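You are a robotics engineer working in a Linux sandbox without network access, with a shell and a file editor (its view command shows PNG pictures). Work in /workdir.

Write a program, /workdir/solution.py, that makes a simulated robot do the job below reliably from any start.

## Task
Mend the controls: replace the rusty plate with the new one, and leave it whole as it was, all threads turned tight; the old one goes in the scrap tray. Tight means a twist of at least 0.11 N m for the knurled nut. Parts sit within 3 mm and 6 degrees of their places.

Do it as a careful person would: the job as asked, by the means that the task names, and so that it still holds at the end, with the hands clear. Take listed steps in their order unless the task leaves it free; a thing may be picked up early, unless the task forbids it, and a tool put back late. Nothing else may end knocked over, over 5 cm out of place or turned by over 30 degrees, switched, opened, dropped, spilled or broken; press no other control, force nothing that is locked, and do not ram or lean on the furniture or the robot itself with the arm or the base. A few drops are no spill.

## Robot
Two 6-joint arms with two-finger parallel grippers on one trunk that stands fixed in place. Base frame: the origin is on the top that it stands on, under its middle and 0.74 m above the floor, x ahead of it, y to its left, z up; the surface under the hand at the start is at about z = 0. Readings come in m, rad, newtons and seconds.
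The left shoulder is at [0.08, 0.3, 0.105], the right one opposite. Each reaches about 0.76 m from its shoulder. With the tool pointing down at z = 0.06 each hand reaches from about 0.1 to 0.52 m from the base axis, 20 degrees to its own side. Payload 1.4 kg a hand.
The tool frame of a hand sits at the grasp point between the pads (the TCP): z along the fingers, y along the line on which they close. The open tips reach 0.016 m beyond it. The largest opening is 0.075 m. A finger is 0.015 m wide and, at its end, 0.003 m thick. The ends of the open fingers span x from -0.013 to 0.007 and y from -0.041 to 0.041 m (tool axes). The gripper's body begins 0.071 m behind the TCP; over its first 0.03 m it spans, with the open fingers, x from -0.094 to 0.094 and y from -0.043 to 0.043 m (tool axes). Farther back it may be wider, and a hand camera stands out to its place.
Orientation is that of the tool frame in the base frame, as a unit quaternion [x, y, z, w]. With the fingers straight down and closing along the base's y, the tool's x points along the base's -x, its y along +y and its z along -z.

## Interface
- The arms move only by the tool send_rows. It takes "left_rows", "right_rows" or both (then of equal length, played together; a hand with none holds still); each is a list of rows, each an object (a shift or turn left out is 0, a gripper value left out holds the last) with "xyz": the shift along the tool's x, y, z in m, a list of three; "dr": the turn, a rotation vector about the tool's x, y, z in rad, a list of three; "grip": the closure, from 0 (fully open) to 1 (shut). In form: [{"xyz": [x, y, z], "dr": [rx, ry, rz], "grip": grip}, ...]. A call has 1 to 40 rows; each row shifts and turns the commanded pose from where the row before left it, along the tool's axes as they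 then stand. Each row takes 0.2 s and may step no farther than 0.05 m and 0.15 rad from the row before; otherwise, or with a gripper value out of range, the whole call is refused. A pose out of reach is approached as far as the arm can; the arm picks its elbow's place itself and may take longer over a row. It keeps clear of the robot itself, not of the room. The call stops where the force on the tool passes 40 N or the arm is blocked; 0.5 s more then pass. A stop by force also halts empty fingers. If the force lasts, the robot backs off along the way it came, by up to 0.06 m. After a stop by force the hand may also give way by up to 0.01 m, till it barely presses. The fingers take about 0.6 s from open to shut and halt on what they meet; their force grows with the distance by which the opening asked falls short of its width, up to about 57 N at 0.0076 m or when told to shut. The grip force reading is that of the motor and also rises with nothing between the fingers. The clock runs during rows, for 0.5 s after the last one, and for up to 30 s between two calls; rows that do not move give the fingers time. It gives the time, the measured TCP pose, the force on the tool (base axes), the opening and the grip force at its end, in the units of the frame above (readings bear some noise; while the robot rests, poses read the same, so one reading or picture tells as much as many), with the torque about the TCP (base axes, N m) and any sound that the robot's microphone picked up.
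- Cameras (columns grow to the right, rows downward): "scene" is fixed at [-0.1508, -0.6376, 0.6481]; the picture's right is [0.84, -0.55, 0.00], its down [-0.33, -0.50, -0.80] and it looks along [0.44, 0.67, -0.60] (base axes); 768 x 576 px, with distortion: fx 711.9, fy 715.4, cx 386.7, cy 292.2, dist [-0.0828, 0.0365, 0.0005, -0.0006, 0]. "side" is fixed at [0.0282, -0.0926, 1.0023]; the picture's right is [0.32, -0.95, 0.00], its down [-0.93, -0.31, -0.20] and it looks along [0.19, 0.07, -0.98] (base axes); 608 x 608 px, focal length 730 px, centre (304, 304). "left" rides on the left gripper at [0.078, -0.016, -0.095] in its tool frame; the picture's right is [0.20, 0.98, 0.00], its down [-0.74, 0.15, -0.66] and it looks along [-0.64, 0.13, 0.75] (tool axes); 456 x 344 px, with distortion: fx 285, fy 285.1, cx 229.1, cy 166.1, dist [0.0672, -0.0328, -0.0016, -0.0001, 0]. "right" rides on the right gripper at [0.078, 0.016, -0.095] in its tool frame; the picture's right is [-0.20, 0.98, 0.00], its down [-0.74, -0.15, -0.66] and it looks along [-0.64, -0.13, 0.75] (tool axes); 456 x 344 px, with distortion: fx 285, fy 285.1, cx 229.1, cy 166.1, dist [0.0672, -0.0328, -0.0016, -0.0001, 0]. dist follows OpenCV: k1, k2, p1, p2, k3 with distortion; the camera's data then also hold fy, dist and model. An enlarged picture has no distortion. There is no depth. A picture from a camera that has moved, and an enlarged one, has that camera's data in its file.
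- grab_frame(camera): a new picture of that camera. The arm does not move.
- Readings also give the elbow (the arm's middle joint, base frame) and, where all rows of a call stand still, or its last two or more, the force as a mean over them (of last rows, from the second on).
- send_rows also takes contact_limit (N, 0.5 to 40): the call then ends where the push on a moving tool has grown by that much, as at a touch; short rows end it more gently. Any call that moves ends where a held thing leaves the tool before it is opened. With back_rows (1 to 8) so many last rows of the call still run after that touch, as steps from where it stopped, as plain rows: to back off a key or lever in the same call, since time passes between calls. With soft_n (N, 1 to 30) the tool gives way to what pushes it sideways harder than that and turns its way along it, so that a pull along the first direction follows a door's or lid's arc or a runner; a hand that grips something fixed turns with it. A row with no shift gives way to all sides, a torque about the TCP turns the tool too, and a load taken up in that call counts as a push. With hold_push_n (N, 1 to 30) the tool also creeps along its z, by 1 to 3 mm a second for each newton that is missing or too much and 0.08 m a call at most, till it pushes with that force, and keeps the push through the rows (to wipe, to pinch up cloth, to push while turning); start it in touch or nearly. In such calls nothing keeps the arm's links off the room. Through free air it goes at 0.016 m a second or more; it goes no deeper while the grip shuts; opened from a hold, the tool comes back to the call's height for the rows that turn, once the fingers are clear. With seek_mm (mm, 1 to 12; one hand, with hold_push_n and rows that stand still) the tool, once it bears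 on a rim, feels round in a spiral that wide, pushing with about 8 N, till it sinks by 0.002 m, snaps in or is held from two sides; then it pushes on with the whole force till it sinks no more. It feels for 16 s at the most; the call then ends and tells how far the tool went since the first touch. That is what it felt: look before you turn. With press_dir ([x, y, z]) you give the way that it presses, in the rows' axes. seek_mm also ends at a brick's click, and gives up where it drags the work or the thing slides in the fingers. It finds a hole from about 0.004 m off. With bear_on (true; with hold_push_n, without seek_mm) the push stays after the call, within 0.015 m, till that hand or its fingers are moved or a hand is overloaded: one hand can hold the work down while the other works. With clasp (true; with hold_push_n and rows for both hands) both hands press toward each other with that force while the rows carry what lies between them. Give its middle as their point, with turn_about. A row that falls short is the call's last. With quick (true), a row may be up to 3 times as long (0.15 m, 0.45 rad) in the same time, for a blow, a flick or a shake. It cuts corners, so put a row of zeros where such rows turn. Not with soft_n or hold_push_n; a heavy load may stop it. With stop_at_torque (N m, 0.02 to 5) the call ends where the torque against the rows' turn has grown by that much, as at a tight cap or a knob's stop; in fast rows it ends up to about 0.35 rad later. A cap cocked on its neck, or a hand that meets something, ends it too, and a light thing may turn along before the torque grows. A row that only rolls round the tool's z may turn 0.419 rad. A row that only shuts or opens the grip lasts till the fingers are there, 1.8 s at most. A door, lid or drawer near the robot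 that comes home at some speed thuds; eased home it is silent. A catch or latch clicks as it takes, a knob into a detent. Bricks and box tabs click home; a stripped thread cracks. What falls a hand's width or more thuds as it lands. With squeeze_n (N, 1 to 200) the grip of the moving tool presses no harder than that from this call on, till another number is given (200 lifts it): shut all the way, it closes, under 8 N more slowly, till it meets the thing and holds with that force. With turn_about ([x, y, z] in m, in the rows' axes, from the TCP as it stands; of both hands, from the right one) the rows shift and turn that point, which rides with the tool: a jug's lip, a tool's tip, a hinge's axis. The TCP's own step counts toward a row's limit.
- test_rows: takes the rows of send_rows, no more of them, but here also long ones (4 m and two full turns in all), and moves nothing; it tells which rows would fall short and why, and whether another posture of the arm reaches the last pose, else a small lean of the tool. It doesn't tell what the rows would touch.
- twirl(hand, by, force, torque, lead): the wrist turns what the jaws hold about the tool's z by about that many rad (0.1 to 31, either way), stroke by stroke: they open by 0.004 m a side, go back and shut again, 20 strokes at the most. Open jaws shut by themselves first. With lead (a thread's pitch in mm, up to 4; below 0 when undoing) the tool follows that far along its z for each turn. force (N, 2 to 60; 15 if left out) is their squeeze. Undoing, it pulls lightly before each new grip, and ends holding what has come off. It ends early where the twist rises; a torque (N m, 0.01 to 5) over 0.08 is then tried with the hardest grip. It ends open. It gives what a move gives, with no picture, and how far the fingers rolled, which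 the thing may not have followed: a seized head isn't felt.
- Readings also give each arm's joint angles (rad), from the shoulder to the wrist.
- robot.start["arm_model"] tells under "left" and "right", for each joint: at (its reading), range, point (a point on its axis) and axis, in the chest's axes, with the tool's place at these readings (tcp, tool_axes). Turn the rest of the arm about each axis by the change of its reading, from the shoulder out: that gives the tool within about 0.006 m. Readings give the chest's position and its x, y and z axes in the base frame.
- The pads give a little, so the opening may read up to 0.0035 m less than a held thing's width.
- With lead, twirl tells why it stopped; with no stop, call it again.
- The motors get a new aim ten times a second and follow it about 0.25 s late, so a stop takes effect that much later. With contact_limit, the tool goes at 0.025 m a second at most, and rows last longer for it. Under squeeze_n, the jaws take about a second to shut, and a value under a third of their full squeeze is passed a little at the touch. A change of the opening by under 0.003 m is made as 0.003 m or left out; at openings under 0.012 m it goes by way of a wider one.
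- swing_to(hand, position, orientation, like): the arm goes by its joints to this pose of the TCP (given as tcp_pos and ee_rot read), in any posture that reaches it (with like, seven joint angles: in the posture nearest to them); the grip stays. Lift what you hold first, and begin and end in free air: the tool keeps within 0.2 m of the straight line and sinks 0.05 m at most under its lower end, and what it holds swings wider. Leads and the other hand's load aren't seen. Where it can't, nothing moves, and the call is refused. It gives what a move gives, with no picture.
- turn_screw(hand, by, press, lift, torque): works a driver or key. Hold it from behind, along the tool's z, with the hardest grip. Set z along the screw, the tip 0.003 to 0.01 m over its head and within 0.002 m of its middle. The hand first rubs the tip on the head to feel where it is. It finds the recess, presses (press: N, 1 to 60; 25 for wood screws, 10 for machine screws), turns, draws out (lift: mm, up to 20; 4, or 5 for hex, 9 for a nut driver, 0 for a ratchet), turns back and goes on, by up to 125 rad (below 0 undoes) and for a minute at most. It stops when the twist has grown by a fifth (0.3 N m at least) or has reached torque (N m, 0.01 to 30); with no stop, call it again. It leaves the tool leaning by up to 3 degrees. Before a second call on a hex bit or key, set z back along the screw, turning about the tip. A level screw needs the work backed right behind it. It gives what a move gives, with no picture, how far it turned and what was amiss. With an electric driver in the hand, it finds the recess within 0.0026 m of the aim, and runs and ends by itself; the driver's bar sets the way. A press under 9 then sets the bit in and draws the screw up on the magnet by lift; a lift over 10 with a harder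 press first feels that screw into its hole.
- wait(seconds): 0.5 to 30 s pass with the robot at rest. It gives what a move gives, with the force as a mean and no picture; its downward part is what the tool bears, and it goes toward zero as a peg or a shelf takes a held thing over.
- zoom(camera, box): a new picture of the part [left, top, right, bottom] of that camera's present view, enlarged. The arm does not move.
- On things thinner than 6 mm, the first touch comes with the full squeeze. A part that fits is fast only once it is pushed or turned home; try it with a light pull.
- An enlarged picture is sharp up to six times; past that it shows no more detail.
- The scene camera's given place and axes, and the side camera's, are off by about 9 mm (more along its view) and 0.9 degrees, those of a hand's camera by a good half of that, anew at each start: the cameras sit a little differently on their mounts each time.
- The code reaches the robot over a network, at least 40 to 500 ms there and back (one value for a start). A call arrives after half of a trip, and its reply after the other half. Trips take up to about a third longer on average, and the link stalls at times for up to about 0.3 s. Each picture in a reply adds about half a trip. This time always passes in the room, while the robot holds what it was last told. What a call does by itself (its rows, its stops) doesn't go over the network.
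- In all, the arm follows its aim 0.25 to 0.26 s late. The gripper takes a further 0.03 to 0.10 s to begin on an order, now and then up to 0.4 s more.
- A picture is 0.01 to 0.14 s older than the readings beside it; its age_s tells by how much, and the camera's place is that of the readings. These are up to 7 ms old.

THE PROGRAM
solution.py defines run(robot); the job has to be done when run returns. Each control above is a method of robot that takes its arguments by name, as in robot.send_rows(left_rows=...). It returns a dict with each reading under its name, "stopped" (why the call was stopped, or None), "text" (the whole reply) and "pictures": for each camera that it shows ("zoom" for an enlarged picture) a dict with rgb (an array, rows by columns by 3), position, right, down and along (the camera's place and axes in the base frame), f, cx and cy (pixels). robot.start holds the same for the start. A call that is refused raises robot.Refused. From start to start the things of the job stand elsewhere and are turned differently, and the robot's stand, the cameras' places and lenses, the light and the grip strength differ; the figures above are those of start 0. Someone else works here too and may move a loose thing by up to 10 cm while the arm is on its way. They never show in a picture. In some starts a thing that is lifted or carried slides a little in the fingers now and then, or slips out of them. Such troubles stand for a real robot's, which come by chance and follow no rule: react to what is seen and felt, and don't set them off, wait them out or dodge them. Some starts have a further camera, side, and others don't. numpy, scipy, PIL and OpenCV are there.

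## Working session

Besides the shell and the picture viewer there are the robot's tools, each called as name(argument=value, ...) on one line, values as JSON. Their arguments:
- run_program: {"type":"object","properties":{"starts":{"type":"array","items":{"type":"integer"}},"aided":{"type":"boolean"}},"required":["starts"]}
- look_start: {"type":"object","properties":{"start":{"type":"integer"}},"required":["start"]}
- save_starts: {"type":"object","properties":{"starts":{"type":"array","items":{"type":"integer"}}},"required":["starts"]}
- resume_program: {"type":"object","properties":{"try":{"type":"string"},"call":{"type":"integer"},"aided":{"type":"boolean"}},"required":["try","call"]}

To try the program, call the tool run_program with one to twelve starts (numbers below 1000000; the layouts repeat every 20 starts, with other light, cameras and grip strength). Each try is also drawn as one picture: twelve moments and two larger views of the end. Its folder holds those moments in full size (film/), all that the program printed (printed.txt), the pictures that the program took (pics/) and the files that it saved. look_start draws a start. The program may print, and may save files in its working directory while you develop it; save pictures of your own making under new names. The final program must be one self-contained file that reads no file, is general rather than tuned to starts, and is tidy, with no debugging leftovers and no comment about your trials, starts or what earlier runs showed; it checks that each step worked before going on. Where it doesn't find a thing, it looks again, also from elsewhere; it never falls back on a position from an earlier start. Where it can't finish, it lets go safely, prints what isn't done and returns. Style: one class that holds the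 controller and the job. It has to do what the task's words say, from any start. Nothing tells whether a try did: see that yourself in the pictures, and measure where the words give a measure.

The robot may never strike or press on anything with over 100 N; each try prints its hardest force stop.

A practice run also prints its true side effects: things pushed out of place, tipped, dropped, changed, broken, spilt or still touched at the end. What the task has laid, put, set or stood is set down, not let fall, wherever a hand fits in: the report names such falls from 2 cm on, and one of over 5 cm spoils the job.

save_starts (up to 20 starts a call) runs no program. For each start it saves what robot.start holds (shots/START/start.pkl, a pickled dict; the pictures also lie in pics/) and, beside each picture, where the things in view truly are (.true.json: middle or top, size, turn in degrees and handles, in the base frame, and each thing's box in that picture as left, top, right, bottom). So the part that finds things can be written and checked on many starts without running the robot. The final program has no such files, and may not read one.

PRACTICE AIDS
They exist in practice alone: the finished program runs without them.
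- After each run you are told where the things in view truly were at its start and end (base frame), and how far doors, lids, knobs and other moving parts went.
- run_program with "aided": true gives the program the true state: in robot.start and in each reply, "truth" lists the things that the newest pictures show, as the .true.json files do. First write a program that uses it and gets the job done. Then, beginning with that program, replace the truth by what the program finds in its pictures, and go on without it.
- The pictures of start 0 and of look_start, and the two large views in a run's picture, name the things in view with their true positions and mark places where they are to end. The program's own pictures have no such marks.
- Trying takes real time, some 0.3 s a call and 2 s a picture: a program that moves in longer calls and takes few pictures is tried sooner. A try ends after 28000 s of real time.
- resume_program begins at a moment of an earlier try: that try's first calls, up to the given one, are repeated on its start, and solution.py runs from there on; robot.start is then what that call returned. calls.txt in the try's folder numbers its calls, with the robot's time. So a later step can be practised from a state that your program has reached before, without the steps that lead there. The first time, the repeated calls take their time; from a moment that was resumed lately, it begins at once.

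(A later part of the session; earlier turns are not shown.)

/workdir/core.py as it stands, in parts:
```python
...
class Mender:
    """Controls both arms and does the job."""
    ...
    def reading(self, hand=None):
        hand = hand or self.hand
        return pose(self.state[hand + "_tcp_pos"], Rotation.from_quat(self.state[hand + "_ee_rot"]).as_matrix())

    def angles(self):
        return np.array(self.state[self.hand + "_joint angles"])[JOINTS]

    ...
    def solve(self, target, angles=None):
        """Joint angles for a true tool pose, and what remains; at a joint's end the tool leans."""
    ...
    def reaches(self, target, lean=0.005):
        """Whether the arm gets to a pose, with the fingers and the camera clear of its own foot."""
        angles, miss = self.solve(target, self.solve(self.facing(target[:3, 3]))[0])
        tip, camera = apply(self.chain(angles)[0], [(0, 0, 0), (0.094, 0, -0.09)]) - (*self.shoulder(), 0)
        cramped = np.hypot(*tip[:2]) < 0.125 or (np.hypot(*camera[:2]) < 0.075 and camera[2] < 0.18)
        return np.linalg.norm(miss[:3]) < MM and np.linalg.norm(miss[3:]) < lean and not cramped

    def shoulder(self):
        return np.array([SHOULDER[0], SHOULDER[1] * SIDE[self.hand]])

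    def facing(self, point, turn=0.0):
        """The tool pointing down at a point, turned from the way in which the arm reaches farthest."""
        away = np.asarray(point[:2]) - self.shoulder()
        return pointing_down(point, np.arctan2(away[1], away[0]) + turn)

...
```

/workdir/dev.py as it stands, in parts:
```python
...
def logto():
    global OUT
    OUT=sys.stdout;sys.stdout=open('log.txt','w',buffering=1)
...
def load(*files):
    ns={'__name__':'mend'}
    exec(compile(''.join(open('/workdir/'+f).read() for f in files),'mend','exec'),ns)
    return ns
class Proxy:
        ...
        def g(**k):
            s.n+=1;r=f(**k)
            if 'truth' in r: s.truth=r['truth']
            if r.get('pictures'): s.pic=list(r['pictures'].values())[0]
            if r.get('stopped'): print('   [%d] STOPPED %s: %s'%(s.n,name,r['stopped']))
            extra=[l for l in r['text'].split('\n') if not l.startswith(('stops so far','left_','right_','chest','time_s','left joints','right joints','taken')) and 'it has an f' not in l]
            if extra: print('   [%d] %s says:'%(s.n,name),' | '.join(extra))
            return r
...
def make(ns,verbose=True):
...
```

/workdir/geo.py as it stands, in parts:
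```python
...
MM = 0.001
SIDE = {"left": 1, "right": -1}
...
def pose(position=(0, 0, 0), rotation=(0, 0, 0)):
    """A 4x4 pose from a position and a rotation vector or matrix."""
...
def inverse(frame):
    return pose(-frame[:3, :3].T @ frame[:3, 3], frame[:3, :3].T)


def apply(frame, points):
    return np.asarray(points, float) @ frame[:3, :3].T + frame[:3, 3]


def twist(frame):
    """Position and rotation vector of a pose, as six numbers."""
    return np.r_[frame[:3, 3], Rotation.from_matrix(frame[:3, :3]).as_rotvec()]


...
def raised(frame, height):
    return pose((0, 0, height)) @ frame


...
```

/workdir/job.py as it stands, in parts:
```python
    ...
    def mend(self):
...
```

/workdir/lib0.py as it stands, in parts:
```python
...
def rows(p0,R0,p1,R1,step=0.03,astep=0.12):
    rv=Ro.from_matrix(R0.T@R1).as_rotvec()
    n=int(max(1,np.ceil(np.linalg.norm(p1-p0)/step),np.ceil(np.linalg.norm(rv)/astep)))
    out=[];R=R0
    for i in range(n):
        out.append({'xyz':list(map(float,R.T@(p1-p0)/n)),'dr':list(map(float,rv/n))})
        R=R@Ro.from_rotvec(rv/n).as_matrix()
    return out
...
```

```bash
cd /workdir && grep -h "bare" runs/030_start*/log.txt | awk '{print $8, $6}' | sort | uniq -c | sort -k2 | head -40; grep -h "setting down" runs/030_start*/log.txt | cut -c1-130 | shuf -n 25
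```

```text
      2 -0.00 0.000
      1 -0.00 0.070
      1 -0.00 0.103
      1 -0.00 0.998
      2 -0.01 0.000
      1 -0.01 0.057
      1 -0.01 0.130
      5 -0.02 0.000
      1 -0.02 0.229
      1 -0.04 0.000
      1 -0.04 0.110
      1 -0.04 0.215
      2 -0.05 0.000
      1 -0.05 0.179
      1 -0.06 0.000
      1 -0.06 0.042
      4 -0.07 0.000
      1 -0.07 0.008
      2 -0.08 0.000
      6 -0.09 0.000
      1 -0.09 0.034
      1 -0.09 0.295
      3 -0.10 0.000
      1 -0.10 0.109
      1 -0.10 0.130
      1 -0.11 0.156
      5 -0.12 0.000
      1 -0.13 0.000
      3 -0.14 0.000
      1 -0.14 0.055
      1 -0.14 0.217
      1 -0.14 0.272
      5 -0.15 0.000
      1 -0.15 0.330
      1 -0.16 0.328
      1 -0.16 0.366
      1 -0.18 0.000
      1 -0.19 0.000
      1 -0.21 0.002
      1 -0.22 0.000
[246] setting down R t 452 tcp [  -1.2 -237.3   20.9] lean [-0.3  0.8] yaw 77.1 F [1.1, -0.1, 0.8] Tz 0.02 w 33.3 29.9
[256] setting down R t 447 tcp [  14.8 -241.8   21.6] lean [2.1 0.3] yaw 83.5 F [-2.4, -2.5, 3.8] Tz 0.04 w 33.3 34.4
[59] setting down L t 56 tcp [79.9 -0.7 18.8] lean [ 0.3 -0.4] yaw -77.6 F [1.6, 0.6, 2.0] Tz 0.0 w 17.9 41.2
[124] setting down L t 184 tcp [-76.4  49.7  16.6] lean [-0.  -0.3] yaw -38.0 F [-0.1, -1.0, 0.1] Tz 0.05 w 14.8 31.9
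[72] setting down L t 74 tcp [ 78.7 -49.7  17.5] lean [ 0.3 -0.2] yaw -75.4 F [0.0, 0.7, 2.9] Tz -0.03 w 17.8 40.3
[39] setting down R t 46 tcp [ 77.9 -47.4  16.2] lean [0.2 0.2] yaw 66.1 F [3.2, 4.3, 0.1] Tz -0.01 w 18.0 44.2
[224] setting down R t 422 tcp [-78.5  48.7  17.2] lean [-1.2 -2.5] yaw 62.4 F [-1.9, -0.9, 2.0] Tz -0.03 w 14.7 34.9
[212] setting down L t 288 tcp [79.4 95.4 31.2] lean [-0.7  1.9] yaw -81.2 F [0.7, 0.2, 0.2] Tz -0.01 w 14.6 36.0
[76] setting down L t 74 tcp [ 77.  -48.7  18.1] lean [ 0.2 -0.1] yaw -79.5 F [-0.2, -0.4, 0.9] Tz 0.01 w 17.7 41.8
[181] setting down R t 334 tcp [-78.6   1.4  17.3] lean [-0.1  0.2] yaw 73.0 F [1.3, 0.8, 5.1] Tz 0.03 w 14.6 38.0
[161] setting down L t 318 tcp [-78.7  -1.1  16.5] lean [-0.  -0.1] yaw -59.2 F [-0.1, -0.2, 2.4] Tz -0.01 w 14.7 34.9
[208] setting down L t 398 tcp [-77.1 -50.5  17. ] lean [-0.6  2. ] yaw -70.8 F [-0.9, -0.1, 1.7] Tz 0.01 w 14.8 36.7
[175] setting down L t 296 tcp [-76.2   3.3  16. ] lean [-0.1 -0.3] yaw -47.6 F [0.5, -2.3, 1.8] Tz 0.05 w 14.8 32.7
[55] setting down L t 54 tcp [80.8  0.1 17.6] lean [ 0.9 -2.3] yaw -72.9 F [0.4, -0.9, 0.2] Tz 0.03 w 18.0 41.6
[59] setting down R t 66 tcp [78.4  0.6 17.4] lean [0.3 0.2] yaw 82.0 F [3.0, 2.9, 3.3] Tz -0.04 w 17.7 49.6
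[176] setting down L t 244 tcp [-104.3   24.3   31.5] lean [-1.8  1.2] yaw -43.2 F [0.3, -0.3, 1.3] Tz -0.03 w 14.8 36.4
[159] setting down L t 282 tcp [-75.3  -3.6  16.7] lean [ 0.4 -0.1] yaw -41.0 F [1.1, 0.6, 3.4] Tz 0.01 w 14.9 35.3
[76] setting down L t 93 tcp [ 76.4 -47.7  16.8] lean [ 0.2 -0.2] yaw -64.0 F [1.4, -1.7, 0.9] Tz -0.02 w 17.8 39.1
[54] setting down L t 51 tcp [78.8 -0.7 17. ] lean [ 0.3 -0.2] yaw -63.3 F [0.3, 1.2, 1.1] Tz 0.02 w 17.8 41.8
[39] setting down L t 37 tcp [77.9 47.6 16.8] lean [ 0.1 -0.1] yaw -82.8 F [-0.5, 2.2, 0.3] Tz 0.02 w 17.8 43.3
[254] setting down R t 438 tcp [  46.8 -217.8   19.9] lean [-0.5  1. ] yaw 93.1 F [-1.5, 0.8, -0.3] Tz -0.06 w 33.4 30.2
[127] setting down R t 187 tcp [-77.1 -47.2  17.4] lean [ 0.1 -0. ] yaw 67.7 F [-0.9, -1.4, 2.5] Tz 0.01 w 14.9 38.1
[122] setting down L t 178 tcp [-78.9  47.8  32.4] lean [-0.7  1.8] yaw -73.3 F [0.3, -1.5, 0.7] Tz -0.02 w 14.8 36.7
[60] setting down R t 69 tcp [79.3  1.7 17.6] lean [0.3 0.3] yaw 71.4 F [5.3, 5.2, 0.1] Tz 0.04 w 17.9 43.4
[164] setting down L t 227 tcp [-78.  -96.1  34.3] lean [-1.   1.7] yaw -70.5 F [0.5, 1.5, 1.0] Tz -0.01 w 14.8 36.3
```

```bash
cd /workdir && ls runs/030_start30; sed -n 112,128p runs/030_start30/calls.txt | cut -c1-260; grep -n "setting down\|bare" runs/030_start30/log.txt | head -8 | cut -c1-170; grep -n "settled" runs/030_start30/log.txt | cut -c1-170 | head
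```

```text
calls.txt
film
film.png
log.txt
pics
printed.txt
solution.py
112 159.1 s send_rows
113 162.7 s send_rows
114 166.7 s send_rows
115 168.1 s send_rows
116 169.2 s send_rows
117 169.3 s zoom
118 173.8 s send_rows
119 173.8 s grab_frame
120 175.4 s send_rows
121 176.6 s send_rows
122 177.6 s send_rows
123 179.2 s send_rows
124 180.8 s send_rows
125 180.9 s grab_frame
126 182.1 s send_rows
127 183.3 s send_rows
128 184.5 s send_rows
8:[35] bare: shown 1.00 odd 0.000 light 0.02 L t 31 tcp [75.3 47.5 95.5] lean [-0.3 -0.1] yaw -25.0 F [-3.6, 0.3, -2.9] Tz 0.03 w 17.9 40.0
9:[38] setting down L t 36 tcp [78.5 48.7 19. ] lean [ 0.2 -0.2] yaw -68.9 F [0.6, 1.1, 1.1] Tz 0.0 w 17.9 40.4
15:[56] bare: shown 1.00 odd 0.000 light 0.02 L t 51 tcp [77.4  0.6 95.3] lean [ 0.2 -0.1] yaw -33.3 F [-3.8, 2.8, -3.5] Tz -0.01 w 17.9 40.1
16:[59] setting down L t 56 tcp [79.9 -0.7 18.8] lean [ 0.3 -0.4] yaw -77.6 F [1.6, 0.6, 2.0] Tz 0.0 w 17.9 41.2
22:[75] bare: shown 1.00 odd 0.000 light 0.03 L t 70 tcp [ 76.3 -47.8  96.8] lean [ 0.  -0.2] yaw -40.5 F [-0.7, -1.1, -0.6] Tz -0.06 w 17.9 40.1
23:[78] setting down L t 74 tcp [ 79.  -47.3  16.7] lean [ 0.  -0.2] yaw -62.5 F [-1.1, 0.9, 1.6] Tz -0.03 w 17.9 39.9
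50:[119] bare: shown 1.00 odd 0.000 light -0.05 L t 174 tcp [-77.4  48.9  96.8] lean [-0.2  0. ] yaw -51.0 F [1.1, 0.4, 0.2] Tz 0.08 w 14.8 36.3
51:[122] setting down L t 178 tcp [-78.9  47.8  32.4] lean [-0.7  1.8] yaw -73.3 F [0.3, -1.5, 0.7] Tz -0.02 w 14.8 36.7
26:[91] settled L t 87 tcp [-0.2 48.1 60.9] lean [ 0.3 -0.3] yaw -142.7 F [2.7, -1.4, 0.6] Tz 0.03 w 25.8 0.1
28:[93] settled L t 94 tcp [ 0.5 48.8 60.5] lean [ 0.3 -0.2] yaw -142.3 F [2.6, -1.5, 1.7] Tz 0.0 w 25.5 0.1
30:[95] settled L t 102 tcp [ 1.  47.5 60.3] lean [ 0.3 -0.4] yaw -142.4 F [-1.6, 1.6, -0.6] Tz 0.04 w 25.8 0.1
32:[97] settled L t 109 tcp [ 0.9 47.2 61. ] lean [ 0.3 -0.3] yaw -142.5 F [2.3, -1.7, 2.1] Tz 0.04 w 25.8 0.0
34:[100] settled L t 117 tcp [-0.3 47.8 61.1] lean [ 0.1 -0. ] yaw -142.8 F [2.1, -2.5, 1.7] Tz 0.01 w 25.8 0.1
36:[103] settled L t 126 tcp [-1.4 48.2 61.5] lean [-0.1 -0.2] yaw -143.2 F [2.6, -2.5, 0.8] Tz 0.01 w 25.5 0.1
38:[105] settled L t 133 tcp [-0.6 47.3 61.4] lean [-0.  -0.1] yaw -142.9 F [3.9, -2.4, 1.3] Tz 0.01 w 25.8 0.1
40:[107] settled L t 140 tcp [-0.9 48.3 61.7] lean [ 0.1 -0.1] yaw -142.6 F [-1.0, 0.4, -0.4] Tz 0.09 w 25.8 0.0
42:[109] settled L t 148 tcp [-0.3 47.1 62.7] lean [ 0.1 -0.1] yaw -142.6 F [-1.5, 3.2, -0.6] Tz 0.06 w 25.8 0.1
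44:[111] settled L t 155 tcp [ 0.6 48.1 62.4] lean [ 0.2 -0. ] yaw -142.6 F [2.6, -0.8, 1.1] Tz 0.04 w 25.5 0.1
```

```bash
cd /workdir && cp solution.py solution_log030.py && cat > solution.py <<'E'
import sys; sys.path.insert(0,'/workdir')
import dev, numpy as np
ns=dev.load('geo.py','core.py','job.py')
def run(robot):
    dev.logto();D=dev.make(ns);m=D(robot)
    M=ns['Mender'];old=M.send
    def send(s,rows,**o):
        r=old(s,rows,**o)
        h=s.hand
        print('    send',s.robot.n,len(rows),'aim',s.aim[h][:3,3]*1e3,'read-aim',ns['gap'](s.aim[h],s.reading())*1e3,'trim',s.trim[h]*1e3,'q',s.angles())
        if s.robot.n>140: raise SystemExit
        return r
    M.send=send
    try: m.mend()
    except SystemExit: pass
E
```

```text
(no output)
```

run_program(starts=[30])

```text
start 30: the program ran to its end; ended at 205 s after 141 calls; force stops 0; side effects: cp nut0 is still touched; picture: runs/031_start30/film.png
truly, at the start (base frame, m): new plate middle [0.283, 0.343, 0.02], turned -110.0 degrees; knurled nut middle [0.232, 0.178, 0.047], turned -90.0 degrees; dome knob middle [0.232, 0.178, 0.062], turned -90.0 degrees; knurled nut middle [0.232, 0.13, 0.047], turned -90.0 degrees; dome knob middle [0.232, 0.13, 0.062], turned -90.0 degrees; knurled nut middle [0.232, 0.082, 0.047], turned -90.0 degrees; dome knob middle [0.232, 0.082, 0.062], turned -90.0 degrees; rusty plate middle [0.232, 0.13, 0.043], turned -90.0 degrees; scrap tray top [0.193, -0.142, 0.004], turned -93.0 degrees; control leaflet middle [0.5, 0.184, 0.133], turned -86.0 degrees; yellow patch lead middle [0.353, -0.416, 0.003]; blue patch lead middle [0.271, -0.416, 0.003]; control parts board middle [0.238, 0.359, 0.01], turned -110.0 degrees; control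 jig middle [0.232, 0.13, 0.032], turned -90.0 degrees; red patch lead middle [0.189, -0.417, 0.003]; scrap tray middle [0.193, -0.142, 0.014], turned -93.0 degrees
truly, at the end (base frame, m): new plate middle [0.283, 0.343, 0.02], turned -110.0 degrees; knurled nut middle [0.153, 0.084, 0.038], turned -14.0 degrees; dome knob middle [0.309, 0.177, 0.009], turned -125.0 degrees; knurled nut middle [0.232, 0.13, 0.047], turned -90.0 degrees; dome knob middle [0.309, 0.128, 0.009], turned -122.0 degrees; knurled nut middle [0.232, 0.082, 0.047], turned -90.0 degrees; dome knob middle [0.31, 0.08, 0.009], turned -101.0 degrees; rusty plate middle [0.232, 0.13, 0.043], turned -90.0 degrees; scrap tray top [0.193, -0.142, 0.004], turned -93.0 degrees; control jig middle [0.232, 0.13, 0.032], turned -90.0 degrees; blue patch lead middle [0.271, -0.416, 0.003]; red patch lead middle [0.189, -0.417, 0.003]; yellow patch lead middle [0.353, -0.416, 0.003]; blue plug middle [0.251, -0.5, 0.006], turned 125.0 degrees; red plug middle [0.209, -0.5, 0.006], turned 86.0 degrees; blue plug middle [0.291, -0.5, 0.006], turned 87.0 degrees
```

```bash
cd /workdir && grep -n "send 1[0-2][0-9]\|setting\|bare" runs/031_start30/log.txt | cut -c1-230 | tail -36
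```

```text
115:    send 100 14 aim [228.17 179.12  62.01] read-aim [  0.93  -1.02   1.69   3.06  -4.11 -13.95] trim [-1.17  0.29 -1.62 -1.67  7.79 -9.99] q [ 0.38 -0.2   2.25  1.14  1.53  1.62]
117:    send 101 14 aim [230.22 181.19  59.03] read-aim [-0.32  0.21  1.57 -0.61 -1.41  6.94] trim [-1.17  0.29 -1.62 -1.67  7.79 -9.99] q [ 0.78 -0.22  2.27  1.14  1.52 -1.76]
119:    send 102 14 aim [227.79 179.06  62.61] read-aim [  1.51   0.34   1.59   4.05 -12.28 -12.72] trim [-1.17  0.29 -1.62 -1.67  7.79 -9.99] q [ 0.38 -0.21  2.26  1.13  1.53  1.61]
121:    send 103 14 aim [230.15 181.38  59.82] read-aim [ 0.65  0.32  0.68  1.95 -4.04  7.24] trim [-1.17  0.29 -1.62 -1.67  7.79 -9.99] q [ 0.77 -0.22  2.27  1.14  1.52 -1.76]
123:    send 104 14 aim [227.79 179.28  63.33] read-aim [  1.21  -1.28   1.17  -3.52  -9.3  -11.67] trim [-1.17  0.29 -1.62 -1.67  7.79 -9.99] q [ 0.37 -0.21  2.26  1.13  1.52  1.61]
125:    send 105 4 aim [227.85 178.99  75.58] read-aim [-0.85 -0.09 -0.78 -0.62 -5.8  -0.04] trim [-1.17  0.29 -1.62 -1.67  7.79 -9.99] q [ 0.38 -0.22  2.23  1.19  1.52  1.63]
127:    send 106 4 aim [228.1  179.16  93.82] read-aim [-2.2   0.54 -0.92  2.53  7.48  1.76] trim [-1.17  0.29 -1.62 -1.67  7.79 -9.99] q [ 0.37 -0.23  2.16  1.27  1.52  1.63]
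129:    send 108 19 aim [154.46 184.8   96.65] read-aim [ 0.04  0.2   1.05  2.83 -1.5   3.73] trim [0. 0. 0. 0. 0. 0.] q [ 0.86 -0.26  2.17  1.28  1.53 -0.08]
130:[109] bare: shown 1.00 odd 0.000 light -0.09 L t 166 tcp [-77.8  48.2  96.1] lean [0.1 0.1] yaw -51.6 F [1.8, -0.9, 1.3] Tz 0.06 w 14.8 31.7
131:    send 110 6 aim [154.59 184.52  56.81] read-aim [-0.59  0.58  3.79  4.25 -1.67  4.45] trim [0. 0. 0. 0. 0. 0.] q [ 0.95 -0.25  2.31  1.13  1.53 -0.39]
133:    send 111 3 aim [154.35 184.2   22.67] read-aim [-0.85  1.   22.93 -2.05 -1.85 -0.27] trim [0. 0. 0. 0. 0. 0.] q [ 0.95 -0.23  2.36  1.06  1.53 -0.39]
134:    send 112 3 aim [154.47 183.47  14.79] read-aim [-0.77  1.93 28.21  4.01  0.8   0.45] trim [0. 0. 0. 0. 0. 0.] q [ 0.95 -0.23  2.37  1.05  1.53 -0.39]
135:[112] setting down L t 170 tcp [-78.7  48.6  42.1] lean [0.1 0.1] yaw -74.2 F [-0.2, 0.2, 0.7] Tz 0.0 w 14.8 32.4
136:    send 113 5 aim [154.76 184.07  57.07] read-aim [-1.16  2.43 24.33  9.09  4.67  2.83] trim [0. 0. 0. 0. 0. 0.] q [ 0.95 -0.27  2.24  1.22  1.53 -0.39]
137:    send 114 5 aim [154.75 161.46  96.48] read-aim [-2.45  3.34 25.62 13.53  5.77 -2.81] trim [0. 0. 0. 0. 0. 0.] q [ 0.95 -0.19  2.02  1.37  1.53 -0.09]
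138:[115] bare: shown 1.00 odd 0.000 light -0.05 L t 174 tcp [-80.6  27.1 120.3] lean [-0.4  0.8] yaw -57.1 F [-1.6, 1.5, -0.7] Tz -0.02 w 14.8 31.5
139:    send 116 3 aim [154.18 160.78  57.77] read-aim [-0.38  1.32 27.83  2.41  0.33  0.42] trim [0. 0. 0. 0. 0. 0.] q [ 0.95 -0.18  2.15  1.21  1.53 -0.09]
140:    send 117 3 aim [153.92 160.69  23.28] read-aim [-0.32  2.01 28.52  2.18 -0.29 -2.59] trim [0. 0. 0. 0. 0. 0.] q [ 0.95 -0.15  2.27  1.07  1.53 -0.09]
141:    send 118 3 aim [154.34 160.27  15.57] read-aim [-0.34  1.93 29.03  2.14  1.83  0.19] trim [0. 0. 0. 0. 0. 0.] q [ 0.95 -0.14  2.29  1.04  1.53 -0.09]
142:[118] setting down L t 177 tcp [-78.1  25.   43.1] lean [-0.   0.1] yaw -57.2 F [0.8, -0.9, 0.4] Tz 0.05 w 14.8 31.9
143:    send 119 5 aim [154.67 160.44  57.61] read-aim [-1.27  2.76 24.79  9.52  4.68 -5.81] trim [0. 0. 0. 0. 0. 0.] q [ 0.95 -0.17  2.16  1.21  1.53 -0.09]
144:    send 120 4 aim [153.78 207.7   96.18] read-aim [  0.32  -0.7   26.72   5.24  -1.61 -12.83] trim [0. 0. 0. 0. 0. 0.] q [ 0.75 -0.33  2.11  1.4   1.53 -0.09]
145:[121] bare: shown 1.00 odd 0.000 light 0.06 L t 180 tcp [-78.1  71.  121.3] lean [0.  0.3] yaw -45.9 F [1.5, -4.2, 2.4] Tz -0.01 w 14.8 31.5
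146:    send 122 8 aim [153.18 206.    58.07] read-aim [ 0.32  2.1  27.83  3.02  1.27 -8.91] trim [0. 0. 0. 0. 0. 0.] q [ 0.56 -0.35  2.28  1.26  1.53  0.51]
147:    send 123 3 aim [152.63 206.29  24.03] read-aim [ 0.37  2.61 29.37  2.32 -1.01 -5.4 ] trim [0. 0. 0. 0. 0. 0.] q [ 0.56 -0.34  2.4   1.12  1.53  0.51]
148:    send 124 3 aim [152.78 205.99  16.08] read-aim [ 0.22  2.11 28.52  3.15 -0.78 -5.47] trim [0. 0. 0. 0. 0. 0.] q [ 0.56 -0.32  2.43  1.08  1.53  0.51]
149:[124] setting down L t 185 tcp [-77.3  74.   42.5] lean [0.1 0.2] yaw -0.8 F [0.2, -0.1, 0.5] Tz -0.05 w 14.8 31.9
150:    send 125 5 aim [153.14 206.2   58.07] read-aim [-0.84  2.3  25.23  8.26  6.03 -3.65] trim [0. 0. 0. 0. 0. 0.] q [ 0.56 -0.35  2.29  1.26  1.53  0.51]
151:    send 126 11 aim [155.01 138.    96.81] read-aim [-1.31  3.8  25.89  8.94  4.01  5.91] trim [0. 0. 0. 0. 0. 0.] q [ 1.02 -0.12  1.96  1.36  1.52 -0.09]
152:[127] bare: shown 1.00 odd 0.000 light -0.07 L t 189 tcp [-79.4   3.5 121. ] lean [-0.2  0.4] yaw -60.8 F [0.1, 1.5, -0.7] Tz 0.03 w 14.8 32.1
153:    send 128 3 aim [154.75 137.77  57.28] read-aim [ 0.45  1.93 28.62  1.36  0.09  3.43] trim [0. 0. 0. 0. 0. 0.] q [ 1.02 -0.11  2.09  1.2   1.52 -0.09]
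154:    send 129 3 aim [154.76 137.09  23.13] read-aim [ 1.24  2.11 28.07  0.92  1.03  3.07] trim [0. 0. 0. 0. 0. 0.] q [ 1.01 -0.07  2.2   1.06  1.52 -0.09]
156:[130] setting down L t 193 tcp [-77.2   1.5  42.4] lean [-0.   0.1] yaw -61.2 F [0.8, 0.1, 1.5] Tz -0.01 w 14.8 31.8
159:[133] bare: shown 1.00 odd 0.000 light -0.10 L t 196 tcp [-78.4 -21.9 119.9] lean [-0.1  0.8] yaw -64.1 F [-1.9, 5.4, -4.0] Tz 0.03 w 14.8 32.0
163:[136] setting down L t 200 tcp [-78.  -23.3  41.3] lean [0.1 0.3] yaw -64.2 F [-0.3, 0.0, 2.6] Tz 0.02 w 14.8 32.1
166:[139] bare: shown 1.00 odd 0.000 light -0.08 L t 203 tcp [-79.2 -45.8 119.4] lean [0.1 0.3] yaw -66.9 F [-0.9, 1.9, -1.5] Tz -0.03 w 14.8 32.0
```

```bash
cd /workdir && sed -n 128,137p runs/031_start30/log.txt | cut -c1-400; grep -h "says" runs/0[12]*/log.txt runs/031*/log.txt | sed 's/^.*says://' | sed 's/[0-9.]\+/N/g' | cut -c1-200 | sort | uniq -c | sort -rn | head -20
```

```text
   [107] fit held share 1.00 n 66 sigma [0.86 0.28 1.01] at [-3.67 48.32 77.8 ]
    send 108 19 aim [154.46 184.8   96.65] read-aim [ 0.04  0.2   1.05  2.83 -1.5   3.73] trim [0. 0. 0. 0. 0. 0.] q [ 0.86 -0.26  2.17  1.28  1.53 -0.08]
[109] bare: shown 1.00 odd 0.000 light -0.09 L t 166 tcp [-77.8  48.2  96.1] lean [0.1 0.1] yaw -51.6 F [1.8, -0.9, 1.3] Tz 0.06 w 14.8 31.7
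    send 110 6 aim [154.59 184.52  56.81] read-aim [-0.59  0.58  3.79  4.25 -1.67  4.45] trim [0. 0. 0. 0. 0. 0.] q [ 0.95 -0.25  2.31  1.13  1.53 -0.39]
   [111] send_rows says: left hand out of reach, approached as far as the arm can: row 2 (row 2: the arm would meet the robot's body; short by 0.008 m and 0.0 rad)
    send 111 3 aim [154.35 184.2   22.67] read-aim [-0.85  1.   22.93 -2.05 -1.85 -0.27] trim [0. 0. 0. 0. 0. 0.] q [ 0.95 -0.23  2.36  1.06  1.53 -0.39]
    send 112 3 aim [154.47 183.47  14.79] read-aim [-0.77  1.93 28.21  4.01  0.8   0.45] trim [0. 0. 0. 0. 0. 0.] q [ 0.95 -0.23  2.37  1.05  1.53 -0.39]
[112] setting down L t 170 tcp [-78.7  48.6  42.1] lean [0.1 0.1] yaw -74.2 F [-0.2, 0.2, 0.7] Tz 0.0 w 14.8 32.4
    send 113 5 aim [154.76 184.07  57.07] read-aim [-1.16  2.43 24.33  9.09  4.67  2.83] trim [0. 0. 0. 0. 0. 0.] q [ 0.95 -0.27  2.24  1.22  1.53 -0.39]
    send 114 5 aim [154.75 161.46  96.48] read-aim [-2.45  3.34 25.62 13.53  5.77 -2.81] trim [0. 0. 0. 0. 0. 0.] q [ 0.95 -0.19  2.02  1.37  1.53 -0.09]
    228  stops so far: N, the hardest at N N
     53  heard: pop
      8  stops so far: N
      6  hardest press of base, trunk or arm so far: N N | stops so far: N
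      5  the left forearm leant on something, up to N N | stops so far: N
      3  the left forearm leant on something, up to N N | stops so far: N | stopped in row N (left hand): the arm was blocked (forearm on something outside); the commanded pose is now the measured one
      3  heard: snap | stops so far: N, the hardest at N N
      3  heard: snap
      1  the left forearm leant on something, up to N N | stops so far: N | stopped in row N (left hand): the arm was blocked; the commanded pose is now the measured one
      1  the left forearm leant on something, up to N N | hardest press of base, trunk or arm so far: N N | stops so far: N | stopped in row N (left hand): the arm was blocked; the commanded pose is now the m
      1  the left forearm leant on something, up to N N | hardest press of base, trunk or arm so far: N N | stops so far: N | stopped in row N (left hand): the arm was blocked (forearm on something outside); 
      1  stops so far: N, the hardest at N N | stopped in row N (right hand): the force on the tool passed its limit at N N (the readings are from after the stop); the commanded pose is now the measured one
      1  stops so far: N, the hardest at N N | stopped in row N (left hand): the force on the tool passed its limit at N N (the readings are from after the stop); the commanded pose is now the measured one
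      1  stopped in row N (right hand): the held thing left the tool; the commanded pose is now the measured one
      1  stopped in row N (left hand): the held thing left the tool; the commanded pose is now the measured one
      1  left hand out of reach, approached as far as the arm can: row N (row N: the arm would meet the robot's body; short by N m and N rad)
      1  left hand out of reach, approached as far as the arm can: row N (row N: joint N at its end (N is at the shoulder); short by N m and N rad)
```

```bash
cd /workdir && cat > solution.py <<'E'
import sys; sys.path.insert(0,'/workdir')
import dev, numpy as np, pickle
ns=dev.load('geo.py','core.py','job.py');globals().update({k:v for k,v in ns.items() if k!='run'})
def run(robot):
    m=Mender(robot);rng=np.random.default_rng(int(robot.start['left_tcp_pos'][2]*1e4));out=[]
    for i in range(500):
        m.hand=hand=('left','right')[i%2]
        d=rng.uniform(0.1,0.19);a=rng.uniform(-1.5,0.8)*SIDE[hand];z=rng.choice([0.012,0.016,0.03,0.06,0.095]);turn=rng.uniform(-1.95,1.95);lean=rng.choice([0,0,rng.uniform(-.76,.76)])
        if i%5==0: p=np.r_[rng.uniform(.1,.2),rng.uniform(-.15,.2)*SIDE[hand],z]
        else: p=np.r_[m.shoulder()+d*np.array([np.cos(a),np.sin(a)]),z]
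        T=m.facing(p,turn)@pose(rotation=(0,lean,0))
        ang,miss=m.solve(T,m.solve(m.facing(p))[0])
        if np.linalg.norm(miss[:3])>MM or np.linalg.norm(miss[3:])>0.005: continue
        cur=m.reading();rows=[]
        far=p.copy();far[:2]=m.shoulder()+(p[:2]-m.shoulder())/np.linalg.norm(p[:2]-m.shoulder())*0.25;far[2]=0.12
        for W in (m.facing(far),m.facing(far,turn),raised(T,0.06),T):
            t=twist(inverse(cur)@W);rows.append({'xyz':t[:3].tolist(),'dr':t[3:].tolist()});cur=W
        r=robot.test_rows(**{hand+'_rows':rows})
        out.append((hand,T,turn,lean,ang,r['text'],m.reaches(T)))
    pickle.dump(out,open('reach.pkl','wb'))
E
```

```text
(no output)
```

run_program(starts=[0,1])

```text
start 0: the program ran to its end; ended at 198 s after 489 calls; force stops 0; side effects: none; picture: runs/032_start0/film.png
truly, at the start (base frame, m): new plate middle [0.272, 0.197, 0.02], turned -127.0 degrees; knurled nut middle [0.232, 0.028, 0.047], turned -90.0 degrees; dome knob middle [0.232, 0.028, 0.062], turned -90.0 degrees; knurled nut middle [0.232, -0.02, 0.047], turned -90.0 degrees; dome knob middle [0.232, -0.02, 0.062], turned -90.0 degrees; knurled nut middle [0.232, -0.068, 0.047], turned -90.0 degrees; dome knob middle [0.232, -0.068, 0.062], turned -90.0 degrees; rusty plate middle [0.232, -0.02, 0.043], turned -90.0 degrees; scrap tray top [0.274, -0.266, 0.004], turned -75.0 degrees; scrap tray middle [0.274, -0.266, 0.014], turned -75.0 degrees; control parts board middle [0.233, 0.225, 0.01], turned -127.0 degrees; control leaflet middle [0.535, -0.07, 0.133], turned -85.0 degrees; yellow patch lead middle [0.353, -0.566, 0.003]; control jig middle [0.232, -0.02, 0.032], turned -90.0 degrees
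truly, at the end (base frame, m): new plate middle [0.272, 0.197, 0.02], turned -127.0 degrees; knurled nut middle [0.232, 0.028, 0.047], turned -90.0 degrees; dome knob middle [0.232, 0.028, 0.062], turned -90.0 degrees; knurled nut middle [0.232, -0.02, 0.047], turned -90.0 degrees; dome knob middle [0.232, -0.02, 0.062], turned -90.0 degrees; knurled nut middle [0.232, -0.068, 0.047], turned -90.0 degrees; dome knob middle [0.232, -0.068, 0.062], turned -90.0 degrees; rusty plate middle [0.232, -0.02, 0.043], turned -90.0 degrees; scrap tray top [0.274, -0.266, 0.004], turned -75.0 degrees; scrap tray middle [0.274, -0.266, 0.014], turned -75.0 degrees; control parts board middle [0.233, 0.225, 0.01], turned -127.0 degrees; control leaflet middle [0.535, -0.07, 0.133], turned -85.0 degrees; yellow patch lead middle [0.353, -0.566, 0.003]; control jig middle [0.232, -0.02, 0.032], turned -90.0 degrees

start 1: the program ran to its end; ended at 111 s after 490 calls; force stops 0; side effects: none; picture: runs/032_start1/film.png
truly, at the start (base frame, m): new plate middle [0.286, 0.306, 0.02], turned -99.0 degrees; dome knob middle [0.232, 0.128, 0.062], turned -90.0 degrees; knurled nut middle [0.232, 0.08, 0.047], turned -90.0 degrees; dome knob middle [0.232, 0.08, 0.062], turned -90.0 degrees; knurled nut middle [0.232, 0.032, 0.047], turned -90.0 degrees; dome knob middle [0.232, 0.032, 0.062], turned -90.0 degrees; rusty plate middle [0.232, 0.08, 0.043], turned -90.0 degrees; scrap tray top [0.209, -0.197, 0.004], turned -64.0 degrees; control parts board middle [0.239, 0.313, 0.01], turned -99.0 degrees; yellow patch lead middle [0.353, -0.466, 0.003]; blue patch lead middle [0.271, -0.466, 0.003]; scrap tray middle [0.209, -0.197, 0.014], turned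 -64.0 degrees; control jig middle [0.232, 0.08, 0.032], turned -90.0 degrees; yellow plug middle [0.373, -0.55, 0.006], turned 65.0 degrees; control leaflet middle [0.491, 0.083, 0.133], turned -82.0 degrees; yellow plug middle [0.333, -0.55, 0.006], turned 96.0 degrees
truly, at the end (base frame, m): new plate middle [0.286, 0.306, 0.02], turned -99.0 degrees; dome knob middle [0.232, 0.128, 0.062], turned -90.0 degrees; knurled nut middle [0.232, 0.08, 0.047], turned -90.0 degrees; dome knob middle [0.232, 0.08, 0.062], turned -90.0 degrees; knurled nut middle [0.232, 0.032, 0.047], turned -90.0 degrees; dome knob middle [0.232, 0.032, 0.062], turned -90.0 degrees; rusty plate middle [0.232, 0.08, 0.043], turned -90.0 degrees; scrap tray top [0.209, -0.197, 0.004], turned -64.0 degrees; control parts board middle [0.239, 0.313, 0.01], turned -99.0 degrees; yellow patch lead middle [0.353, -0.466, 0.003]; blue patch lead middle [0.271, -0.466, 0.003]; scrap tray middle [0.209, -0.197, 0.014], turned -64.0 degrees; control jig middle [0.232, 0.08, 0.032], turned -90.0 degrees; yellow plug middle [0.373, -0.55, 0.006], turned 65.0 degrees; control leaflet middle [0.491, 0.083, 0.133], turned -82.0 degrees; yellow plug middle [0.333, -0.55, 0.006], turned 96.0 degrees
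```

```bash
cd /workdir && cat > reach_an.py <<'E'
import pickle,re,collections,numpy as np,dev
ns=dev.load('geo.py','core.py','job.py');globals().update(ns)
D=sum((pickle.load(open(f'runs/032_start{i}/reach.pkl','rb')) for i in(0,1)),[])
c=collections.Counter(re.sub(r'[0-9.]+','N',d[5])[:230] for d in D)
for k,v in c.most_common(8): print(v,repr(k))
rows=[]
for hand,T,turn,lean,ang,text,ok in D:
    bad='body' in text or 'itself' in text or 'own' in text
    sh=np.array([.06,.3*SIDE[hand],0]);tip,cam=apply(T,[(0,0,0),(.094,0,-.09)])-sh
    rows.append((bad,ok,np.hypot(*tip[:2])*1e3,np.hypot(*cam[:2])*1e3,cam[2]*1e3,T[0,3]*1e3,T[1,3]*1e3*SIDE[hand],T[2,3]*1e3,np.degrees(turn)*SIDE[hand],np.degrees(lean)))
R=np.array(rows);np.set_printoptions(precision=0,suppress=True,linewidth=200)
print('bad&ok',((R[:,0]==1)&(R[:,1]==1)).sum(),'bad',(R[:,0]==1).sum(),'good&notok',((R[:,0]==0)&(R[:,1]==0)).sum(),len(R))
B=R[(R[:,0]==1)&(R[:,1]==1)];print(B[np.argsort(B[:,3])][:,2:])
E
python3 reach_an.py
```

```text
622 'every row is in reach'
36 "left hand would fall short: row N (row N: the arm would meet the robot's body; short by N m and N rad; no clear posture reaches the last pose from here; it does with the tool turned by [-N, N, N] rad about the base axes)"
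35 "right hand would fall short: row N (row N: the arm would meet the robot's body; short by N m and N rad; no clear posture reaches the last pose from here; it does with the tool turned by [-N, N, N] rad about the base axes)"
31 "left hand would fall short: row N (row N: the arm would meet the robot's body; short by N m and N rad; no clear posture reaches the last pose from here; it does with the tool turned by [N, N, N] rad about the base axes)"
26 'right hand would fall short: row N (row N: joint N at its end (N is at the shoulder); short by N m and N rad; another posture of the arm reaches the last pose)'
24 'left hand would fall short: row N (row N: joint N at its end (N is at the shoulder); short by N m and N rad; another posture of the arm reaches the last pose)'
21 "right hand would fall short: row N, N (row N: the arm would meet the robot's body; short by N m and N rad; no clear posture reaches the last pose from here)"
16 "left hand would fall short: row N, N (row N: the arm would meet the robot's body; short by N m and N rad; no clear posture reaches the last pose from here; it does with the tool turned by [-N, N, N] rad about the base axes)"
bad&ok 99 bad 277 good&notok 100 979
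[[ 139.   76.  120.  191.  345.   30.  -31.    0.]
 [ 146.   78.  120.  137.  176.   30.  -29.    0.]
 [ 154.   82.  102.  213.  313.   12.  -27.    0.]
 [ 128.   82.  106.  185.  326.   16.  -40.    0.]
 [ 204.   83.   42.  115.  104.   16.  -11.  -32.]
 [ 129.   86.   33.  186.  274.   12.   39.  -35.]
 [ 139.   86.  106.  170.  385.   16.  -37.    0.]
 [ 136.   87.  106.  101.  170.   16.  -40.    0.]
 [ 127.   99.  140.   90.  177.   16.  -38.   29.]
 [ 132.  102.  102.   97.  173.   12.  -50.    0.]
 [ 126.  104.  120.   74.  175.   30.  -54.    0.]
 [ 146.  104.  106.   86.  157.   16.  -46.    0.]
 [ 129.  105.  185.   70.  172.   95.  -54.    0.]
 [ 129.  107.  106.  140.  199.   16.  -55.    0.]
 [ 128.  108.  106.   92.  176.   16.   55.    0.]
 [ 175.  108.  106.   76.  126.   16.  -33.    0.]
 [ 137.  109.  150.  123.  178.   60.  -52.    0.]
 [ 130.  111.  120.  150.  206.   30.  -57.    0.]
 [ 134.  116.  102.   93.  170.   12.  -58.    0.]
 [ 131.  119.  106.  154.  208.   16.  -61.    0.]
 [ 127.  122.  143.  139.  201.   16.  -72.   33.]
 [ 155.  124.   43.  187.  389.   16.  -51.  -32.]
 [ 134.  126.  120.  101.  172.   30.  -64.    0.]
 [ 130.  126.  139.   71.  171.   12.   77.   34.]
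 [ 129.  128.  120.  118.  185.   30.  -68.    0.]
 [ 126.  129.  102.  111.  185.   12.  -70.    0.]
 [ 138.  129.  129.  121.  176.   30.  -66.    6.]
 [ 128.  130.  145.  117.  185.   16.   95.   39.]
 [ 126.  132.  102.  153.  215.   12.  -72.    0.]
 [ 144.  132.  120.   92.  160.   30.  -63.    0.]
 [ 134.  134.  144.  159.  210.   16.  -84.   36.]
 [ 137.  136.  142.   80.  165.   12.  -81.   43.]
 [ 159.  136.  102.  114.  151.   12.  -59.    0.]
 [ 188.  137.   26.   84.  114.   16.  -47.  -39.]
 [ 140.  138.  106.   71.  160.   16.  -69.    0.]
 [ 149.  139.  120.  124.  166.   30.  -65.    0.]
 [ 150.  146.  142.  102.  156.   12.  -59.   42.]
 [ 144.  147.  154.   78.  157.   30.   86.   28.]
 [ 126.  149.  106.  155.  217.   16.   84.    0.]
 [ 131.  149.  106.  178.  244.   16.   82.    0.]
 [ 125.  150.  102.  172.  357.   12.  -85.    0.]
 [ 156.  152.  152.   76.  145.   60.  -71.    1.]
 [ 127.  155.  102.  159.  220.   12.  -87.    0.]
 [ 131.  155.  106.  154.  392.   16.   85.    0.]
 [ 131.  157.  121.  191.  290.   30.   87.    1.]
 [ 152.  157.  144.  146.  175.   16. -102.   37.]
 [ 130.  159.  102.  144.  201.   12.   89.    0.]
 [ 131.  160.  102.  182.  347.   12.  -89.    0.]
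 [ 133.  160.   94.  184.  349.   12.  -85.   -5.]
 [ 127.  160.  120.  171.  362.   30.  -92.    0.]
 [ 126.  161.  102.  181.  266.   12.  -93.    0.]
 [ 151.  162.  122.  130.  166.   12.  -86.   14.]
 [ 132.  162.  169.   97.  173.   60.  101.   13.]
 [ 128.  162.  102.  182.  261.   12.   92.    0.]
 [ 160.  163.  102.   87.  143.   12.  -75.    0.]
 [ 150.  165.  136.  148.  178.   16.  -98.   24.]
 [ 138.  165.  120.  107.  171.   30.  -89.    0.]
 [ 126.  165.   83.  101.  181.   16.   88.  -13.]
 [ 150.  165.  102.   81.  152.   12.   82.    0.]
 [ 130.  166.  150.  117.  184.   60.  -95.    0.]
 [ 126.  167.  102.  171.  240.   12.  -97.    0.]
 [ 158.  167.  106.   90.  144.   16.   78.    0.]
 [ 154.  168.  106.  108.  154.   16.  -82.    0.]
 [ 157.  169.  187.  172.  410.   60.  112.   34.]
 [ 156.  171.  127.   78.  145.   16.  -91.   14.]
 [ 158.  172.  138.  174.  409.   12.  109.   31.]
 [ 148.  174.   17.  139.  175.   12.   77.  -41.]
 [ 214.  176.  130.  115.   93.   12.  -40.   22.]
 [ 141.  177.  106.   93.  163.   16.  -96.    0.]
 [ 130.  177.  120.  121.  186.   30.  103.    0.]
 [ 159.  178.  120.  111.  150.   30.  -86.    0.]
 [ 129.  182.  102.  185.  331.   12. -109.    0.]
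 [ 158.  182.  102.   73.  143.   12.   89.    0.]
 [ 136.  182.  106.  156.  396.   16. -104.    0.]
 [ 127.  184.  150.  131.  194.   60.  112.    0.]
 [ 132.  187.  120.   98.  174.   30.  111.    0.]
 [ 139.  188.  102.  199.  307.   12.  106.    0.]
 [ 154.  190.  106.   76.  147.   16.   98.    0.]
 [ 137.  191.  120.  175.  224.   30. -110.    0.]
 [ 163.  192.  130.  137.  156.   30.  -97.    6.]
 [ 170.  192.  106.   78.  131.   16.  -89.    0.]
 [ 138.  193.  120.  191.  259.   30.  112.    0.]
 [ 201.  194.  142.  111.  105.   12.  -33.   42.]
 [ 153.  198.   95.   78.  148.   12. -101.   -4.]
 [ 167.  202.  102.  149.  158.   12.  -97.    0.]
 [ 153.  205.  106.  102.  153.   16. -110.    0.]
 [ 252.  233.  106.  108.   52.   16.  -67.    0.]
 [ 287.  267.  143.  121.   20.   16.  -41.   34.]
 [ 277.  278.  136.  157.   41.   12.  -88.   29.]
 [ 258.  295.  120.  125.   50.   30. -104.    0.]
 [ 304.  322.  120.  113.    1.   30.  -93.    0.]
 [ 361.  324.  102.  104.  -58.   12.  -60.    0.]
 [ 366.  324.   89.  101.  -63.   12.  -59.   -7.]
 [ 355.  348.  188.  115.  -51.   60.  -71.   35.]
 [ 361.  350.  106.  101.  -59.   16.  -76.    0.]
 [ 398.  351.  120.  112.  -95.   30.  -54.    0.]
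 [ 429.  387.  106.  127. -124.   16.  -57.    0.]
 [ 406.  399.  120.  109. -103.   30.  -79.    0.]
 [ 452.  457.  215.  105. -150.   95.  -92.   23.]]
```

```bash
cd /workdir && cat > wh.py <<'E'
import dev,cv2,numpy as np,glob,sys
np.set_printoptions(precision=2,suppress=True,linewidth=200)
def white(rgb):
    c=rgb.astype(np.float32);l=c.mean(2);g=(np.ptp(c,axis=2)<0.22*l)&(l>70)&(l<190);return np.median(c[g],0),g.mean()
for d in sorted(glob.glob('runs/030_start*')):
    for h in('right','left'):
        fs=sorted(glob.glob(f'{d}/pics/*_{h}.png'));fs=[f for f in fs if '000_' not in f]
        W=[white(cv2.imread(f)[...,::-1]) for f in fs[:40:4]]
        w0=W[0][0];R=np.array([w/w0 for w,_ in W]);warm=(R[:,0]-R[:,2])/R.mean(1);red=(R[:,0]-R[:,1])/R.mean(1)
        print(d[-7:],h[0],w0,'%.2f'%W[0][1],'warm %.2f..%.2f red %.2f..%.2f'%(warm.min(),warm.max(),red.min(),red.max()),'share min %.2f'%min(s for _,s in W))
E
python3 wh.py; ls runs/030_start25/pics | grep right.png | head -12; python3 -c "
import cv2,numpy as np,glob
fs=sorted(glob.glob('runs/030_start25/pics/*_right.png'))
ims=[cv2.imread(f) for f in (fs[1],fs[3],fs[9],fs[10],fs[15],fs[18])]
cv2.imwrite('t.png',np.vstack([np.hstack(ims[:3]),np.hstack(ims[3:])]))"
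```

```text
start20 r [130. 123. 116.] 0.50 warm -0.01..0.01 red -0.01..0.01 share min 0.43
start20 l [138. 132. 125.] 0.66 warm 0.00..0.04 red 0.00..0.02 share min 0.49
start21 r [129. 120. 112.] 0.67 warm -0.01..0.02 red -0.01..0.01 share min 0.46
start21 l [141. 133. 123.] 0.58 warm -0.01..0.02 red 0.00..0.01 share min 0.37
start22 r [133. 120. 113.] 0.59 warm -0.00..0.02 red -0.01..0.00 share min 0.44
start22 l [122. 114. 107.] 0.55 warm 0.00..0.02 red -0.00..0.01 share min 0.38
start23 r [119. 113. 109.] 0.67 warm 0.00..0.02 red 0.00..0.01 share min 0.43
start23 l [132. 127. 126.] 0.44 warm -0.01..0.02 red -0.01..0.01 share min 0.41
start24 r [164. 154. 145.] 0.58 warm -0.00..0.02 red -0.01..0.01 share min 0.42
start24 l [139. 136. 130.] 0.72 warm 0.00..0.04 red 0.00..0.02 share min 0.42
start25 r [107.  97.  99.] 0.00 warm nan..nan red nan..nan share min 0.00
start25 l [135. 127. 116.] 0.57 warm 0.00..0.03 red 0.00..0.01 share min 0.47
start26 r [128. 118. 112.] 0.72 warm 0.00..0.01 red 0.00..0.01 share min 0.49
start26 l [129. 120. 113.] 0.69 warm -0.00..0.04 red -0.00..0.02 share min 0.37
start27 r [125. 116. 107.] 0.47 warm -0.01..0.01 red -0.01..0.01 share min 0.40
start27 l [132. 122. 114.] 0.68 warm -0.00..0.03 red -0.00..0.01 share min 0.39
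start28 r [125. 117. 113.] 0.61 warm -0.00..0.01 red -0.01..0.00 share min 0.42
start28 l [124. 127. 128.] 0.49 warm -0.01..0.03 red -0.00..0.01 share min 0.44
start29 r [136. 131. 128.] 0.57 warm 0.00..0.03 red -0.01..0.01 share min 0.47
start29 l [145. 152. 153.] 0.58 warm 0.00..0.02 red -0.00..0.01 share min 0.44
start30 r [113. 107. 102.] 0.70 warm 0.00..0.00 red 0.00..0.00 share min 0.70
start30 l [123. 121. 116.] 0.59 warm 0.00..0.01 red 0.00..0.01 share min 0.48
start31 r [116. 107. 105.] 0.52 warm -0.01..0.02 red -0.01..0.01 share min 0.37
start31 l [133. 137. 142.] 0.67 warm 0.00..0.03 red 0.00..0.02 share min 0.40
000_right.png
003_right.png
074_right.png
077_right.png
079_right.png
081_right.png
085_right.png
088_right.png
095_right.png
097_right.png
099_right.png
102_right.png
numpy/_core/fromnumeric.py:3860: RuntimeWarning: Mean of empty slice.
  return _methods._mean(a, axis=axis, dtype=dtype,
numpy/_core/_methods.py:136: RuntimeWarning: invalid value encountered in divide
  ret = um.true_divide(
```

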